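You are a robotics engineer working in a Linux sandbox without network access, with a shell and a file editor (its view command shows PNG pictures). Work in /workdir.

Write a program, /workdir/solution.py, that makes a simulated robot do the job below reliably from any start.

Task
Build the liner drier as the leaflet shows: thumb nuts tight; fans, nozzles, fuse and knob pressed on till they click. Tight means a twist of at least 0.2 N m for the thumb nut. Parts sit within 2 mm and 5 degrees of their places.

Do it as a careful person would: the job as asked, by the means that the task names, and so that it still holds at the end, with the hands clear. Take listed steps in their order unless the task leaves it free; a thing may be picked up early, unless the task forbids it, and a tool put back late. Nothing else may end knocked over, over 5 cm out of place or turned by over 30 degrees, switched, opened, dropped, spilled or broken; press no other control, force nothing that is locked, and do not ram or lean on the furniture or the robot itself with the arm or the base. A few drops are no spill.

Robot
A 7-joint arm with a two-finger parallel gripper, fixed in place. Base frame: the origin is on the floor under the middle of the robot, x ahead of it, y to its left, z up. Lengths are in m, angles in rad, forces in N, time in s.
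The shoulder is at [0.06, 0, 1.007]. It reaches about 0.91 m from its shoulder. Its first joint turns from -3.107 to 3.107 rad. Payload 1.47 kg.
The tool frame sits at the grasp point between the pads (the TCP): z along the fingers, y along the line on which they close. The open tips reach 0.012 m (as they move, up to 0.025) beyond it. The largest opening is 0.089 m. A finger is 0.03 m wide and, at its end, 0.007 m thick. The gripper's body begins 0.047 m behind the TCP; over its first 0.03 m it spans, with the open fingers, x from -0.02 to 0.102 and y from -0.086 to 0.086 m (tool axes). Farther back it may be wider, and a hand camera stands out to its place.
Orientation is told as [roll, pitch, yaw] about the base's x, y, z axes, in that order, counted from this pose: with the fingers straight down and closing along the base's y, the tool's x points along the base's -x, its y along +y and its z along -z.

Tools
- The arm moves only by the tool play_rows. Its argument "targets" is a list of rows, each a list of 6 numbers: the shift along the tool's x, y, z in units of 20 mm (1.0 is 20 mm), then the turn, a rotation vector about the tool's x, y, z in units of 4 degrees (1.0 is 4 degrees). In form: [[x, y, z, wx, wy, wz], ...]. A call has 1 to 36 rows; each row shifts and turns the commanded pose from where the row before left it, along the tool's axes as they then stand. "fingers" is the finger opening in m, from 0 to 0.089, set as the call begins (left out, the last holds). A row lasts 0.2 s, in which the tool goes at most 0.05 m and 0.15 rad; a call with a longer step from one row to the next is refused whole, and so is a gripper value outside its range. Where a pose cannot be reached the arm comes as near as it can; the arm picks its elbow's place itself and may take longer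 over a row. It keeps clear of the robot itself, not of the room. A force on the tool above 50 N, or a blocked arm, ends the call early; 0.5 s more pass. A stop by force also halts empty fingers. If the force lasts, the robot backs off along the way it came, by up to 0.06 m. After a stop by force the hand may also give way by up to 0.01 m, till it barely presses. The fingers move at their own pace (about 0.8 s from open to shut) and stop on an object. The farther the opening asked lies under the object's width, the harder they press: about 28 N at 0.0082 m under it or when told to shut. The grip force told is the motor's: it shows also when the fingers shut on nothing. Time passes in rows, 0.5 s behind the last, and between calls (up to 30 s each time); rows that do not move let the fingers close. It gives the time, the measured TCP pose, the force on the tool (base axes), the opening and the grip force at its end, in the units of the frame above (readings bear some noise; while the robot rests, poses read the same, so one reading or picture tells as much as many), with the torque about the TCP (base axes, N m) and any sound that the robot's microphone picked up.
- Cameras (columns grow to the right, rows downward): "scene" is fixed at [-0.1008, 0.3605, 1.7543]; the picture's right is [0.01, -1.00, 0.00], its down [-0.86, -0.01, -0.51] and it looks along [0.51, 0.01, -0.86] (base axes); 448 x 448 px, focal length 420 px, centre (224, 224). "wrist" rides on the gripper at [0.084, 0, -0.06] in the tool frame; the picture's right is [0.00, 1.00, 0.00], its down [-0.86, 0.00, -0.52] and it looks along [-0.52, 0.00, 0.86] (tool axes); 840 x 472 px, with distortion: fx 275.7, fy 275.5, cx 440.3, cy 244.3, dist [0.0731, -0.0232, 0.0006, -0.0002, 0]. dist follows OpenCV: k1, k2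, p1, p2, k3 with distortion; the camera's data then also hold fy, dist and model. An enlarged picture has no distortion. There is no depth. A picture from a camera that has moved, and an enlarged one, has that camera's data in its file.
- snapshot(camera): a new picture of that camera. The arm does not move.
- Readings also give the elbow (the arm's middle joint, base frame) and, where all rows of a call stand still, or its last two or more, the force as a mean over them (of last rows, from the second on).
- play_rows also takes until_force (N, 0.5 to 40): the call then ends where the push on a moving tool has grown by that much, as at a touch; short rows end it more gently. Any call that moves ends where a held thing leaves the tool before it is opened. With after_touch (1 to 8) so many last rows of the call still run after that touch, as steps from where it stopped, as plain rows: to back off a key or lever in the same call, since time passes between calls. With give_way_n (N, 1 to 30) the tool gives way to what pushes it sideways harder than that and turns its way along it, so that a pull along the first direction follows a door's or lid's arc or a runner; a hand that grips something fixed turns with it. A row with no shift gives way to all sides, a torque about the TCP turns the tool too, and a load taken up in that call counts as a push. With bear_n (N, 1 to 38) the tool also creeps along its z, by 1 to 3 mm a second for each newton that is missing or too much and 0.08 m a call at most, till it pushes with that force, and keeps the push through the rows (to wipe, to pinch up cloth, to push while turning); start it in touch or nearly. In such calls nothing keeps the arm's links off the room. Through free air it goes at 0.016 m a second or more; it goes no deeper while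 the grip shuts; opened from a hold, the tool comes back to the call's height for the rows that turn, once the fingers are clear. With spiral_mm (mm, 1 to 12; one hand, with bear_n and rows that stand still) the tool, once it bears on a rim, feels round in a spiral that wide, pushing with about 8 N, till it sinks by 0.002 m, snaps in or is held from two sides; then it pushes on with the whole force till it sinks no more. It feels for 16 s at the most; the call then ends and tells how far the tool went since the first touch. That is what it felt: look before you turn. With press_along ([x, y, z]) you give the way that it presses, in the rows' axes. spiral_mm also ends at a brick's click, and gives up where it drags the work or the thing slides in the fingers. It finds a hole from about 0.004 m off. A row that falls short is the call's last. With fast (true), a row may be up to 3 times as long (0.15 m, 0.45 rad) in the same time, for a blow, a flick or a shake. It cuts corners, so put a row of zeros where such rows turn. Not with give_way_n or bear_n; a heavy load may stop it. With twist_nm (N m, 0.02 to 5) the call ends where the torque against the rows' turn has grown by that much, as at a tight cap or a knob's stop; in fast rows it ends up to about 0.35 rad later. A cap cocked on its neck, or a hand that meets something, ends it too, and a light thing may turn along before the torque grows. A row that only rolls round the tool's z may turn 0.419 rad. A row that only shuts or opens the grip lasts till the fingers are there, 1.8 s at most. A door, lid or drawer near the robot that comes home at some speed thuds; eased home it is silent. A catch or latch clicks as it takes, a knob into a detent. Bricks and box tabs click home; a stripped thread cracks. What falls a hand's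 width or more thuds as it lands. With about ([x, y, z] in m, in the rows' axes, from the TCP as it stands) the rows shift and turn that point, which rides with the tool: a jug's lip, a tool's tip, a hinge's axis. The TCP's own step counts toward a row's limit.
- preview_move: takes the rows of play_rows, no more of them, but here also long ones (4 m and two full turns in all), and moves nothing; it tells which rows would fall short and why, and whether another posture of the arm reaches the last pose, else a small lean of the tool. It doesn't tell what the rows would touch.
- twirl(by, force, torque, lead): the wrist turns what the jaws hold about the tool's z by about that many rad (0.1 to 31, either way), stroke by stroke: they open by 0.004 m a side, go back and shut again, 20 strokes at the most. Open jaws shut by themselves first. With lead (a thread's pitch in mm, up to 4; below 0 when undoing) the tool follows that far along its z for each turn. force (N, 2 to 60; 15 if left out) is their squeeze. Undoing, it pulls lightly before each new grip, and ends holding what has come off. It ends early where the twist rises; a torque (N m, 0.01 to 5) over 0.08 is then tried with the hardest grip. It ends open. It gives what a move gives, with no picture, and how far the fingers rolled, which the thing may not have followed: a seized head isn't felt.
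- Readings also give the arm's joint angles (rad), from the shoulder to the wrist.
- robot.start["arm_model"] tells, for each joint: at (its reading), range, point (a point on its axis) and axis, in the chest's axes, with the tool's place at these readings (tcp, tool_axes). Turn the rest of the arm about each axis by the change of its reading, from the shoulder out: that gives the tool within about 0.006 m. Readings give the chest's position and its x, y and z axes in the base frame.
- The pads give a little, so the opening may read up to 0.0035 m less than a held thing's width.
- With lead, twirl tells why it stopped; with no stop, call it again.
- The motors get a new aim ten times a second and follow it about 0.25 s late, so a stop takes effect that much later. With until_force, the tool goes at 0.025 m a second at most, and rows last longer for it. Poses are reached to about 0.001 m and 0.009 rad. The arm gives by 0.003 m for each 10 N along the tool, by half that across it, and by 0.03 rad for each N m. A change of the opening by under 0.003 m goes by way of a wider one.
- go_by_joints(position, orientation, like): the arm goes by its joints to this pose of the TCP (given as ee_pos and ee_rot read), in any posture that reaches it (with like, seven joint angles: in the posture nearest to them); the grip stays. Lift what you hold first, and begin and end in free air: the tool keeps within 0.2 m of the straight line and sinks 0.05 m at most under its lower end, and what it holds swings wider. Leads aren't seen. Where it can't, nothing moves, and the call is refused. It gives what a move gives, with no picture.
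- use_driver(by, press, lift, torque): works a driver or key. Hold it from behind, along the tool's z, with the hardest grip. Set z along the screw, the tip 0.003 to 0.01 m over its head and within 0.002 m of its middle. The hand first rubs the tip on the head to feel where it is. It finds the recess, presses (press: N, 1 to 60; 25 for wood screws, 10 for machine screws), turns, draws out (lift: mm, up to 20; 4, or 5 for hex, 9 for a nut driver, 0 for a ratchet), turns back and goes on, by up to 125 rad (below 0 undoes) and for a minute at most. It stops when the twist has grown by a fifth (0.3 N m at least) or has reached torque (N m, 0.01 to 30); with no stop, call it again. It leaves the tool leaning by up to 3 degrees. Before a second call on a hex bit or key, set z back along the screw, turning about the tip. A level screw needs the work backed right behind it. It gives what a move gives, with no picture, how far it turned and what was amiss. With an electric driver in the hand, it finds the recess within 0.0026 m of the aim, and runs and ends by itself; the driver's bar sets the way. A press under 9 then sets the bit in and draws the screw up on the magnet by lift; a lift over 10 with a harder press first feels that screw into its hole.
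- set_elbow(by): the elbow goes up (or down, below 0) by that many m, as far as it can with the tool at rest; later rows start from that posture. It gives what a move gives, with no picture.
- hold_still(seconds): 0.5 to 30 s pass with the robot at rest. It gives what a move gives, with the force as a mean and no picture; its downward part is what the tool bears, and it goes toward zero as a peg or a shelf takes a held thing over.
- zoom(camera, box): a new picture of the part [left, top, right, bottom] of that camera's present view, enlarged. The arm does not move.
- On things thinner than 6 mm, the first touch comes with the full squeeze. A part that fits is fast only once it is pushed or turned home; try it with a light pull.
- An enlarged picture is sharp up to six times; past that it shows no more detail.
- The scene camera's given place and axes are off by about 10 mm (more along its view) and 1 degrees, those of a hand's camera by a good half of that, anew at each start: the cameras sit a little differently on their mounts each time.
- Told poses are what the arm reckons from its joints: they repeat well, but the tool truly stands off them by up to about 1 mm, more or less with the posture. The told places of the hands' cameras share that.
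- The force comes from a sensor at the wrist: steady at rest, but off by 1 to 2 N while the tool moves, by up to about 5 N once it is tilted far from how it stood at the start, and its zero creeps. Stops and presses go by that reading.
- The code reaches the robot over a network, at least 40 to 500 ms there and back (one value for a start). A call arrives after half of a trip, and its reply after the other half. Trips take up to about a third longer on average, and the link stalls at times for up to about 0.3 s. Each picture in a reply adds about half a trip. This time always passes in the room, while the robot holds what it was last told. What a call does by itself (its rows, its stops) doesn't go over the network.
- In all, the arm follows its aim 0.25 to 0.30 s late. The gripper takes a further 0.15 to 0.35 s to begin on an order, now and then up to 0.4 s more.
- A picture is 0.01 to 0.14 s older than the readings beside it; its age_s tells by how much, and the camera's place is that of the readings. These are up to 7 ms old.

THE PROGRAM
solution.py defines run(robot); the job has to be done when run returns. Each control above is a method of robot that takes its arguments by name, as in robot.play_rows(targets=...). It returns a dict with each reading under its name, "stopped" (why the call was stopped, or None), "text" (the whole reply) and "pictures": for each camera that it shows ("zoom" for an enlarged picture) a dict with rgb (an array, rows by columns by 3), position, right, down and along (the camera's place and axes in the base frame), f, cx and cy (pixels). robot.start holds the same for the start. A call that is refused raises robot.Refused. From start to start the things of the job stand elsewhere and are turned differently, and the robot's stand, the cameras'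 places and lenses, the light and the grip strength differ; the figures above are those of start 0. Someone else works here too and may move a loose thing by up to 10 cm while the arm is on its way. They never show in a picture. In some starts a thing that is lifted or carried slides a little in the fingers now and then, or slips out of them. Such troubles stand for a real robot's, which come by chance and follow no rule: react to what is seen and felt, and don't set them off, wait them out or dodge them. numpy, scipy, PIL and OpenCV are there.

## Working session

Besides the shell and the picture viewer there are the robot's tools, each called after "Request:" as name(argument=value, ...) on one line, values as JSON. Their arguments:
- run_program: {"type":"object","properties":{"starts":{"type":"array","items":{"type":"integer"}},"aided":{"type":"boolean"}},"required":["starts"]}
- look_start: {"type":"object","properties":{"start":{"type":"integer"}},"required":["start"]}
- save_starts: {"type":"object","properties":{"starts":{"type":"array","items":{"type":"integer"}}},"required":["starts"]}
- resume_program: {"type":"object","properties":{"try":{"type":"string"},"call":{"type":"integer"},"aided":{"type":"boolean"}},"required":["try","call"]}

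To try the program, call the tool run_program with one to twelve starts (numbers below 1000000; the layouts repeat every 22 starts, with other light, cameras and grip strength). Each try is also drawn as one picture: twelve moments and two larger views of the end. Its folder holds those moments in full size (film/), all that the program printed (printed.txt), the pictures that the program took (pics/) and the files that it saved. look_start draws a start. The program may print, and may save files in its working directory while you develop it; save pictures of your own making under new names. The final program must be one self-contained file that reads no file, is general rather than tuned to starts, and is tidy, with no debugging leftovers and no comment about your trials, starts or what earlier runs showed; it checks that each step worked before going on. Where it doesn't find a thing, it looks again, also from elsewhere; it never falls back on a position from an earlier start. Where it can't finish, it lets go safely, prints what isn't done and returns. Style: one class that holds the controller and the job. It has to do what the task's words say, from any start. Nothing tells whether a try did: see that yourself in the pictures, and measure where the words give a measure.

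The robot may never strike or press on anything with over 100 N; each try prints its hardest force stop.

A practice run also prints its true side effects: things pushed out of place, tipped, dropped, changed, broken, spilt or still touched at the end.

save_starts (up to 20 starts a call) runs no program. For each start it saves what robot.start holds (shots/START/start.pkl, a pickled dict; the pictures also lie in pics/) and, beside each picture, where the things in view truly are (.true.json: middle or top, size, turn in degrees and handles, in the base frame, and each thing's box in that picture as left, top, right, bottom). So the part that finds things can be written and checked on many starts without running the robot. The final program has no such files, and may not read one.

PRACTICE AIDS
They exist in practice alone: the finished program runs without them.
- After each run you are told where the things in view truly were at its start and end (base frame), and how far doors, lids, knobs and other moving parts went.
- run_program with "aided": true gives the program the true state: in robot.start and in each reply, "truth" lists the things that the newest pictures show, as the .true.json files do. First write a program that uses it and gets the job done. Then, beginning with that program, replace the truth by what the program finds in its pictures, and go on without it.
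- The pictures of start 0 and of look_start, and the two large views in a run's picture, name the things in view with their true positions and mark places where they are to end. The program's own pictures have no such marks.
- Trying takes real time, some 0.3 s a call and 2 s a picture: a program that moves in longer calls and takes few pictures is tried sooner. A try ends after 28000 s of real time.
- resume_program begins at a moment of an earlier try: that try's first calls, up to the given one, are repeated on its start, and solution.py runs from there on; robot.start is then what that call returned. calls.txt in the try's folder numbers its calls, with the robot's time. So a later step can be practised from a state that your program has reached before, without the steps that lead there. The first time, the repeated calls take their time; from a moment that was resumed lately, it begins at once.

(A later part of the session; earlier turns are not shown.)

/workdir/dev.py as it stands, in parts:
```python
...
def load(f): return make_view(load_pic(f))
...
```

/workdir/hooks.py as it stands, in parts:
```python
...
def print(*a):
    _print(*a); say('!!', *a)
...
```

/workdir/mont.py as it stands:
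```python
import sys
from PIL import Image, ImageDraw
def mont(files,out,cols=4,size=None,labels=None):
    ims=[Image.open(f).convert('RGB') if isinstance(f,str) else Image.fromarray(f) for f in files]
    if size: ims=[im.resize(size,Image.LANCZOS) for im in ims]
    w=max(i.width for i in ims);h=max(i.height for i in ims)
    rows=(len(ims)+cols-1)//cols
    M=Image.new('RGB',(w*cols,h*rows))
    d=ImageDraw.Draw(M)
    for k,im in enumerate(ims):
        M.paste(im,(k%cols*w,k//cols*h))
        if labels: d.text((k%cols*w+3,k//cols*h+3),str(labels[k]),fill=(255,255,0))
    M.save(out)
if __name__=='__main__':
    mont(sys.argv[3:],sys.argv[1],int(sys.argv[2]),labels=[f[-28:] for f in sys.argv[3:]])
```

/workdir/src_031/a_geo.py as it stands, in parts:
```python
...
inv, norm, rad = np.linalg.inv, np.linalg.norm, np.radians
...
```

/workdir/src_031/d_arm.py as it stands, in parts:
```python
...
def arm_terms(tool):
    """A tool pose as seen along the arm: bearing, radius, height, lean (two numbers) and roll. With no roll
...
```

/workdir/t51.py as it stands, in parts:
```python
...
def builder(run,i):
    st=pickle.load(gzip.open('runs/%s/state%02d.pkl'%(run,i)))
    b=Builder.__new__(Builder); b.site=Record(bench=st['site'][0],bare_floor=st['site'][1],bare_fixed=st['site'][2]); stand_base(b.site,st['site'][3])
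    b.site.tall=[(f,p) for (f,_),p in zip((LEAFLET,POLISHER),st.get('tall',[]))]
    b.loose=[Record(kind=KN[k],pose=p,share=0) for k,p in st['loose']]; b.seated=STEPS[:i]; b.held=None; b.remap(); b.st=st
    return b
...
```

View /workdir/runs/034_start62/film.png

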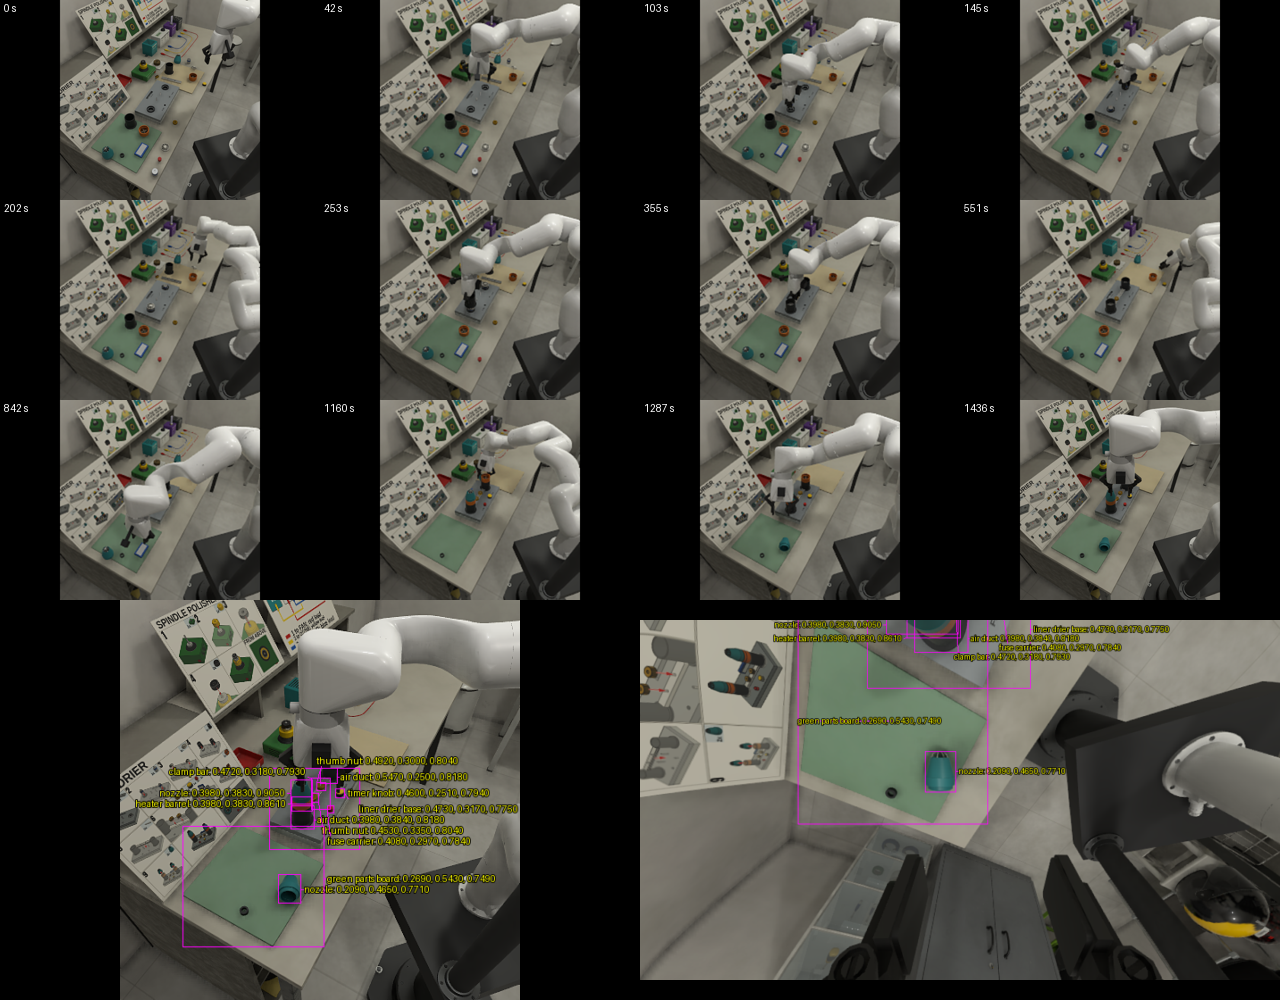

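View /workdir/runs/034_start66/film.png

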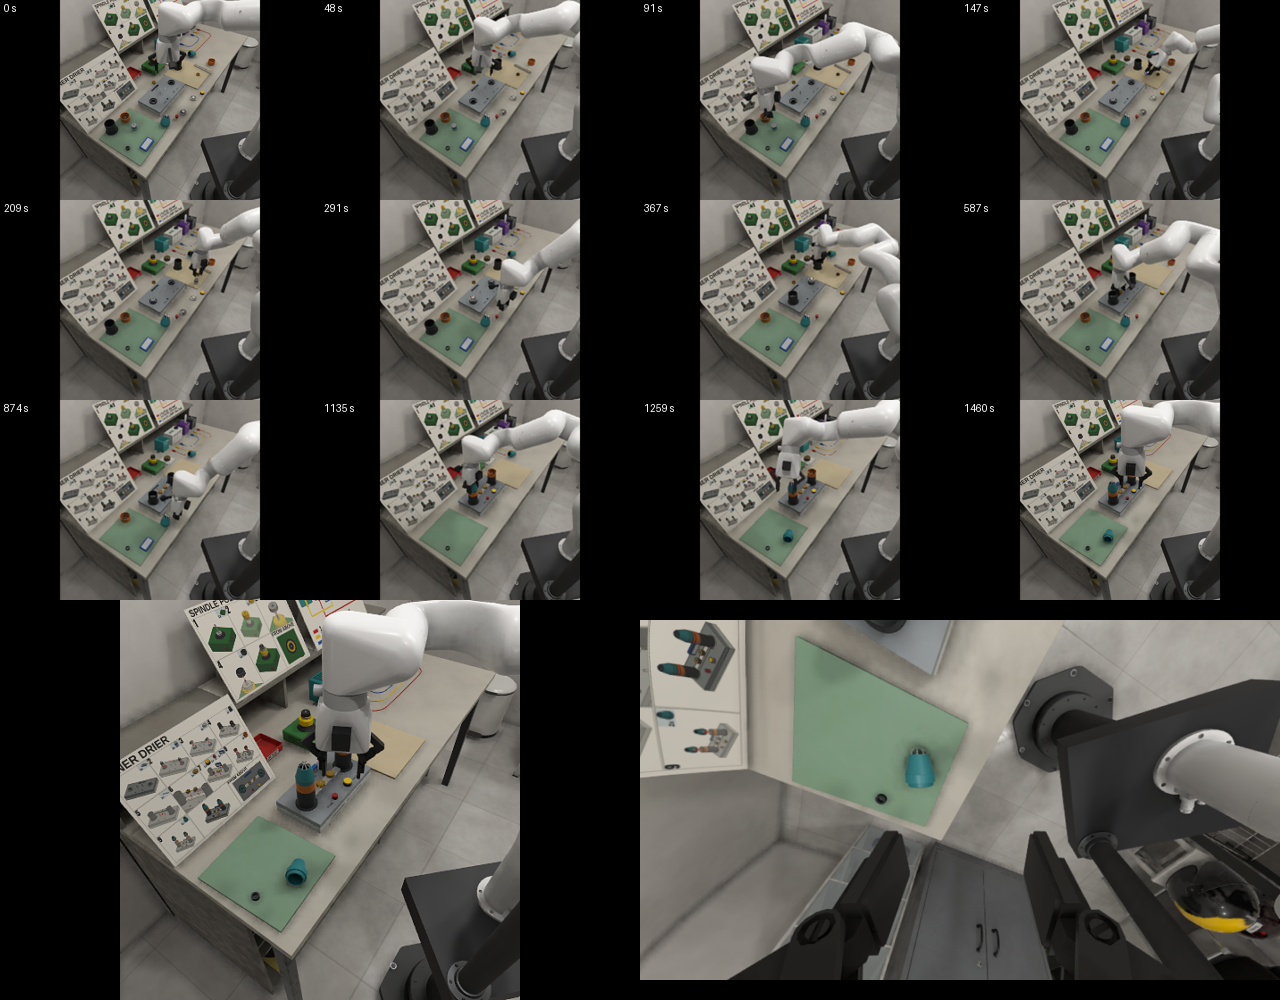

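```bash
cd /workdir; cp -r src src_034; for n in 62 66; do head -8 runs/034_start$n/printed.txt | cut -c1-130; ls runs/034_start$n/film; tail -150 runs/034_start$n/calls.txt | awk '{printf "%s:%s:%s ", $1,$2,substr($4,1,4)}' | cut -c1-2200; echo; done
```

```text
filter: the part has slipped out of the fingers
heater barrel: the part has slipped out of the fingers
nozzle: the part has slipped out of the fingers
nozzle: the arm was stopped: stopped in row 5: the force on the tool passed its limit at 58 N (the readings are from after the sto
nozzle: the arm was stopped: stopped in row 15: the force on the tool passed its limit at 65 N (the readings are from after the st
nozzle: the arm was stopped: stopped in row 14: the force on the tool passed its limit at 57 N (the readings are from after the st
nozzle: the arm was stopped: stopped in row 14: the force on the tool passed its limit at 63 N (the readings are from after the st
nozzle: the arm was stopped: stopped in row 14: the force on the tool passed its limit at 60 N (the readings are from after the st
00_0s.png
01_42s.png
02_103s.png
03_145s.png
04_202s.png
05_253s.png
06_355s.png
07_551s.png
08_842s.png
09_1160s.png
10_1287s.png
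11_1436s.png
446:1044.1:play 447:1045.3:play 448:1046.8:play 449:1046.8:zoom 450:1046.9:zoom 451:1052.4:play 452:1052.4:zoom 453:1052.6:zoom 454:1054.2:play 455:1054.3:zoom 456:1057.1:play 457:1058.5:play 458:1060.3:play 459:1061.7:play 460:1061.8:zoom 461:1066.6:play 462:1066.6:zoom 463:1066.8:zoom 464:1068.7:play 465:1070.3:play 466:1071.2:play 467:1072.0:play 468:1072.8:play 469:1075.2:play 470:1084.0:play 471:1086.2:play 472:1087.1:play 473:1087.9:play 474:1089.1:play 475:1090.5:play 476:1090.5:zoom 477:1090.7:zoom 478:1096.4:play 479:1096.5:zoom 480:1096.6:zoom 481:1098.3:play 482:1098.4:zoom 483:1101.2:play 484:1102.8:play 485:1104.8:play 486:1106.4:play 487:1106.5:zoom 488:1110.7:play 489:1114.0:play 490:1114.1:zoom 491:1116.3:play 492:1116.4:zoom 493:1122.8:play 494:1123.0:zoom 495:1151.8:play 496:1151.8:zoom 497:1152.0:zoom 498:1153.5:play 499:1153.6:zoom 500:1156.5:play 501:1157.9:play 502:1159.9:play 503:1161.3:play 504:1161.4:zoom 505:1167.8:play 506:1167.9:zoom 507:1170.8:play 508:1172.6:play 509:1173.8:play 510:1175.3:play 511:1184.3:play 512:1185.4:set_ 513:1185.5:zoom 514:1185.6:zoom 515:1187.2:play 516:1187.2:zoom 517:1190.1:play 518:1191.5:play 519:1193.4:play 520:1194.9:play 521:1194.9:zoom 522:1198.7:play 523:1198.8:zoom 524:1201.7:play 525:1203.2:play 526:1204.4:play 527:1205.8:play 528:1214.0:play 529:1215.7:play 530:1220.2:play 531:1221.5:go_b 532:1225.7:play 533:1231.6:play 534:1233.0:go_b 535:1236.8:play 536:1241.2:play 537:1242.7:go_b 538:1246.6:play 539:1250.6:play 540:1252.1:go_b 541:1255.9:play 542:1260.4:play 543:1261.9:go_b 544:1265.6:play 545:1271.8:play 546:1273.4:go_b 547:1277.2:play 548:1281.4:play 549:1282.9:go_b 550:1286.7:play 551:1290.7:play 552:1292.3:go_b 553:1296.4:play 554:1300.6:play 555:1302.1:go_b 556:1306.2:play 557:1310.2:play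 558:1311.7:go_b 559:1315.5:play 560:1320.2:play 561:1321.7:go_b 562:1325.7:play 563:1330.5:play 564:1331.9:go_b 565:1335.8:play 566:1340.0:play 567:1341.5:go_b 568:1345.3:play 569:1350.6:play 570:1352.1:go_b 571:1356.1:play 572:1362.0:play 573:1363.6:go_b 574:1367.7:play 575:1373.2:play 576:1374.7:go_b 577:1378.9:play 578:1383.6:play 579:1385.0:go_b 580:1389.0:play 581:1393.7:play 582:1395.1:go_b 583:1399

heater barrel: the part has slipped out of the fingers
nozzle: the arm was stopped: stopped in row 5: the force on the tool passed its limit at 58 N (the readings are from after the sto
nozzle: the arm was stopped: stopped in row 14: the force on the tool passed its limit at 66 N (the readings are from after the st
nozzle: the arm was stopped: stopped in row 14: the force on the tool passed its limit at 64 N (the readings are from after the st
nozzle: the arm was stopped: stopped in row 14: the force on the tool passed its limit at 66 N (the readings are from after the st
nozzle: the arm was stopped: stopped in row 14: the force on the tool passed its limit at 65 N (the readings are from after the st
nozzle: the arm was stopped: stopped in row 14: the force on the tool passed its limit at 64 N (the readings are from after the st
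nozzle: the arm was stopped: stopped in row 14: the force on the tool passed its limit at 64 N (the readings are from after the st
00_0s.png
01_48s.png
02_91s.png
03_147s.png
04_209s.png
05_291s.png
06_367s.png
07_587s.png
08_874s.png
09_1135s.png
10_1259s.png
11_1460s.png
415:1058.7:zoom 416:1060.8:play 417:1061.0:zoom 418:1064.2:play 419:1066.0:play 420:1068.2:play 421:1069.8:play 422:1070.0:zoom 423:1074.5:play 424:1074.7:zoom 425:1075.1:zoom 426:1077.5:play 427:1079.3:play 428:1080.3:play 429:1081.3:play 430:1082.3:play 431:1085.9:play 432:1087.2:play 433:1088.8:play 434:1089.1:zoom 435:1089.5:zoom 436:1093.9:play 437:1094.1:zoom 438:1094.6:zoom 439:1096.4:play 440:1096.7:zoom 441:1099.8:play 442:1101.8:play 443:1104.0:play 444:1105.5:play 445:1105.8:zoom 446:1110.2:play 447:1110.4:zoom 448:1110.8:zoom 449:1113.0:play 450:1114.7:play 451:1115.7:play 452:1116.8:play 453:1119.2:play 454:1132.9:play 455:1135.3:play 456:1136.3:play 457:1137.3:play 458:1138.7:play 459:1140.3:play 460:1140.5:zoom 461:1140.9:zoom 462:1149.9:play 463:1150.2:zoom 464:1150.6:zoom 465:1152.6:play 466:1152.8:zoom 467:1155.9:play 468:1157.5:play 469:1159.7:play 470:1161.3:play 471:1161.5:zoom 472:1171.0:play 473:1171.2:zoom 474:1174.5:play 475:1176.3:play 476:1177.7:play 477:1179.3:play 478:1187.8:play 479:1188.1:zoom 480:1188.5:zoom 481:1190.4:play 482:1190.6:zoom 483:1193.8:play 484:1195.4:play 485:1197.5:play 486:1199.1:play 487:1199.4:zoom 488:1203.4:play 489:1203.6:zoom 490:1206.9:play 491:1208.9:play 492:1210.3:play 493:1211.9:play 494:1220.6:play 495:1222.5:play 496:1227.2:play 497:1228.7:go_b 498:1232.8:play 499:1237.5:play 500:1239.1:go_b 501:1243.3:play 502:1248.1:play 503:1249.7:go_b 504:1253.8:play 505:1258.5:play 506:1260.2:go_b 507:1264.2:play 508:1268.9:play 509:1270.7:go_b 510:1274.8:play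 511:1279.5:play 512:1281.1:go_b 513:1285.2:play 514:1289.9:play 515:1291.5:go_b 516:1295.6:play 517:1300.2:play 518:1301.9:go_b 519:1306.1:play 520:1310.8:play 521:1312.5:go_b 522:1316.5:play 523:1321.1:play 524:1322.8:go_b 525:1326.8:play 526:1331.6:play 527:1333.2:go_b 528:1337.3:play 529:1342.0:play 530:1343.6:go_b 531:1347.7:play 532:1352.3:play 533:1354.0:go_b 534:1358.1:play 535:1362.8:play 536:1364.5:go_b 537:1368.6:play 538:1373.4:play 539:1375.0:go_b 540:1379.1:play 541:1383.7:play 542:1385.3:go_b 543:1389.6:play 544:1394.3:play 545:1396.0:go_b 546:1400.1:play 547:1404.9:play 548:1406.5:go_b 549:1410.6:play 550:1415.3:play 551:1416.9:go_b 552:1421
```

```bash
cd /workdir && sed -n '/=== step 15/,$p' runs/026_start44/log.txt | cut -c1-140; python3 - <<'EOF'
from dev import *
from t51 import builder
b=builder('026_start44',15); mount=b.st['mount']
for R in ('034_start66','034_start62'):
    fs=sorted(glob.glob('runs/%s/pics/*zoom.png'%R),key=lambda f:int(os.path.basename(f).split('_')[0]))
    calls=[int(l.split()[0]) for l in open('runs/%s/calls.txt'%R) if 'zoom' in l]
    st0=load('runs/%s/pics/000_wrist.png'%R)
    for n,f in list(zip(calls,fs))[-11:]:
        T=load(f).told@inv(mount); t=arm_terms(T); print(R,n,os.path.basename(f),(T[:3,3]*1000).round(),np.degrees(t[[0,3,4,5]]).round(),'r%.2f'%t[1])
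    mont([load(f).rgb for f in fs[-6:]],'v/%s.png'%R,3,size=(500,281))
Image.fromarray(np.vstack([np.array(Image.open('v/%s.png'%R).convert('RGB')) for R in ('034_start66','034_start62')])).save('v/a.png')
EOF
```

```text
=== step 15 nozzle call 499 cpu 102
plan 1.62 loose grip [-15. 0. 6.] [-0. -110. -0.] r0.83 lean 38
locate share 0.65 [0.67 0.14 0.06] [-0. 0.5 -0. ] tilt 106.0
locate share 0.77 [-0.07 -0.02 -0.08] [0. -0. 0.] tilt 106.0
grip share 0.64 [0. -0.9 0.6] [-2.2 1.3 -0.3]
grip share 0.54 [0.4 1.2 -0.7] [0.7 -2.6 -0.1]
put down 516
plan 4.90 grip [8. 0. 33.] [0. 40. 0.] r0.60 lean 65
MOVED share 0.66 [0.11 -9.42 -0.42] [-4.1 0. -0. ] tilt 106.0
plan 4.95 grip [8. 0. 33.] [0. 40. 0.] r0.60 lean 65
locate share 0.67 [-0.04 0.03 0.19] [-0. -0. 0.] tilt 106.0
locate share 0.77 [-0.11 -0. 0.26] [0.1 -0. -0. ] tilt 106.0
grip share 0.64 [-0.1 -0.6 -0. ] [0.7 -0.4 -0.6]
grip share 0.64 [-1.3 0.4 0.9] [-0. 0.2 0. ]
put down 536
plan 0.23 final grip [0. 0. 32.] [0. 0. 0.] r0.55 lean 0
locate share 0.71 [1.4 -0.07 -0. ] [-0. 0. 0.] tilt 0.0
locate share 0.78 [-0. -0.02 0.01] [0. -0. -0.] tilt 0.0
grip share 0.57 [-0.2 -0.6 -0.2] [0. 0.2 0. ]
grip share 0.52 [0.1 0.3 0.2] [0. 0. 0.]
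base [0.1 0.26 0.27] [0.1 -0. -0. ]
seat [-0.67 0.94 0.27] [0. -0.1 -0. ] tool at seat [572.13 291.18 903.97]
#556 play_ bear_n=8 spiral_mm=3 n8 p[572.5 291.7 904.4] F[0.3 -0.5 1.2] w53.3 mF[0.31, 0.37, 7.36] |row 8: sank|{'heard': 'snap'}
#557 play_ bear_n=8 give_way_n=2 n8 p[572.6 291.7 904.3] F[-0.1 -0.6 6.6] w53.3 mF[-1.07, -1.15, 6.38] 
base [-0.04 0.15 0.14] [0.1 0. -0. ]
inspect HOME nozz share 0.70 [-1.2 -0.2 0.5] tilt 0.3
base [-0.04 0.13 -0.06] [-0.2 0.1 0. ]
inspect HOME nozz share 0.65 [-0.9 -0. 0.7] tilt 0.3
base [-0.04 0.13 -0.06] [-0.2 0.1 0. ]
inspect HOME nozz share 0.64 [-0.2 -0.2 -0.2] tilt 0.4
base [-0.04 0.13 -0.06] [-0.2 0.1 0. ]
inspect HOME heat share 0.61 [-1.4 -0.1 -0.2] tilt 1.4
base [-0.04 0.13 -0.06] [-0.2 0.1 0. ]
inspect HOME heat share 0.57 [0.4 -0. -0.5] tilt 1.1
base [-0.04 0.13 -0.06] [-0.2 0.1 0. ]
inspect HOME filt share 0.75 [-0.8 -1.5 -0.9] tilt 1.9
base [-0.04 0.13 -0.06] [-0.2 0.1 0. ]
inspect HOME fuse share 0.66 [-0.5 -0.3 -0.5] tilt 0.1
base [-0.04 0.13 -0.06] [-0.2 0.1 0. ]
inspect HOME knob share 0.66 [0.8 -0.9 -1.2] tilt 3.9
base [-0.04 0.13 -0.06] [-0.2 0.1 0. ]
inspect HOME thum share 0.59 [-0.2 0. -0.4] tilt 1.2
base [-0.04 0.13 -0.06] [-0.2 0.1 0. ]
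inspect HOME thum share 0.62 [-0.4 0.6 -0.5] tilt 3.4
base [-0.04 0.13 -0.06] [-0.2 0.1 0. ]
inspect HOME clam share 0.84 [0.1 -0.1 -0.4] tilt 0.4
base [-0.04 0.13 -0.06] [-0.2 0.1 0. ]
inspect HOME duct share 0.65 [-0.7 -0.1 0.2] tilt 0.2
base [-0.04 0.13 -0.06] [-0.2 0.1 0. ]
inspect HOME duct share 0.61 [-0.5 -0.5 -2.2] tilt 0.4
!! All parts of the liner drier are in place.
end cpu 119
034_start66 461 510_zoom.png [431. 431. 951.] [49. -0. -0. -5.] r0.57
034_start66 463 512_zoom.png [823.  45. 870.] [  3.   4. -38. -84.] r0.76
034_start66 464 513_zoom.png [823.  45. 870.] [  3.   4. -38. -84.] r0.76
034_start66 466 515_zoom.png [860.  52. 821.] [  4.   4. -38. -84.] r0.80
034_start66 471 520_zoom.png [892.  59. 831.] [  4.   4. -38. -85.] r0.83
034_start66 473 522_zoom.png [270. 564. 823.] [ 70.  -3.   2. -92.] r0.60
034_start66 479 528_zoom.png [263. 564. 890.] [70. -4. -0. 87.] r0.60
034_start66 480 529_zoom.png [263. 564. 890.] [70. -4. -0. 87.] r0.60
034_start66 482 531_zoom.png [265. 561. 831.] [70. -4.  0. 89.] r0.60
034_start66 487 537_zoom.png [270. 559. 831.] [69. -4. -0. 89.] r0.60
034_start66 489 539_zoom.png [202. 493. 810.] [74. -4. -1. 87.] r0.51
034_start62 494 541_zoom.png [649. 133. 974.] [13. 18. -9. -9.] r0.60
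034_start62 496 543_zoom.png [657. 209. 905.] [ 19.  21.   9. -67.] r0.63
034_start62 497 544_zoom.png [657. 209. 905.] [ 19.  21.   9. -67.] r0.63
034_start62 499 546_zoom.png [641. 225. 850.] [ 21.  21.   8. -69.] r0.62
034_start62 504 552_zoom.png [629. 239. 852.] [ 23.  21.   7. -71.] r0.62
034_start62 506 554_zoom.png [282. 555. 812.] [ 68. -24.  10. -86.] r0.60
034_start62 513 561_zoom.png [277. 557. 893.] [69. -4.  0. 88.] r0.60
034_start62 514 562_zoom.png [277. 557. 892.] [69. -4.  0. 88.] r0.60
034_start62 516 564_zoom.png [278. 555. 832.] [69. -5.  0. 88.] r0.60
034_start62 521 569_zoom.png [282. 553. 833.] [68. -4. -0. 88.] r0.60
034_start62 523 571_zoom.png [189. 470. 813.] [75. -3. -2. 87.] r0.49
```

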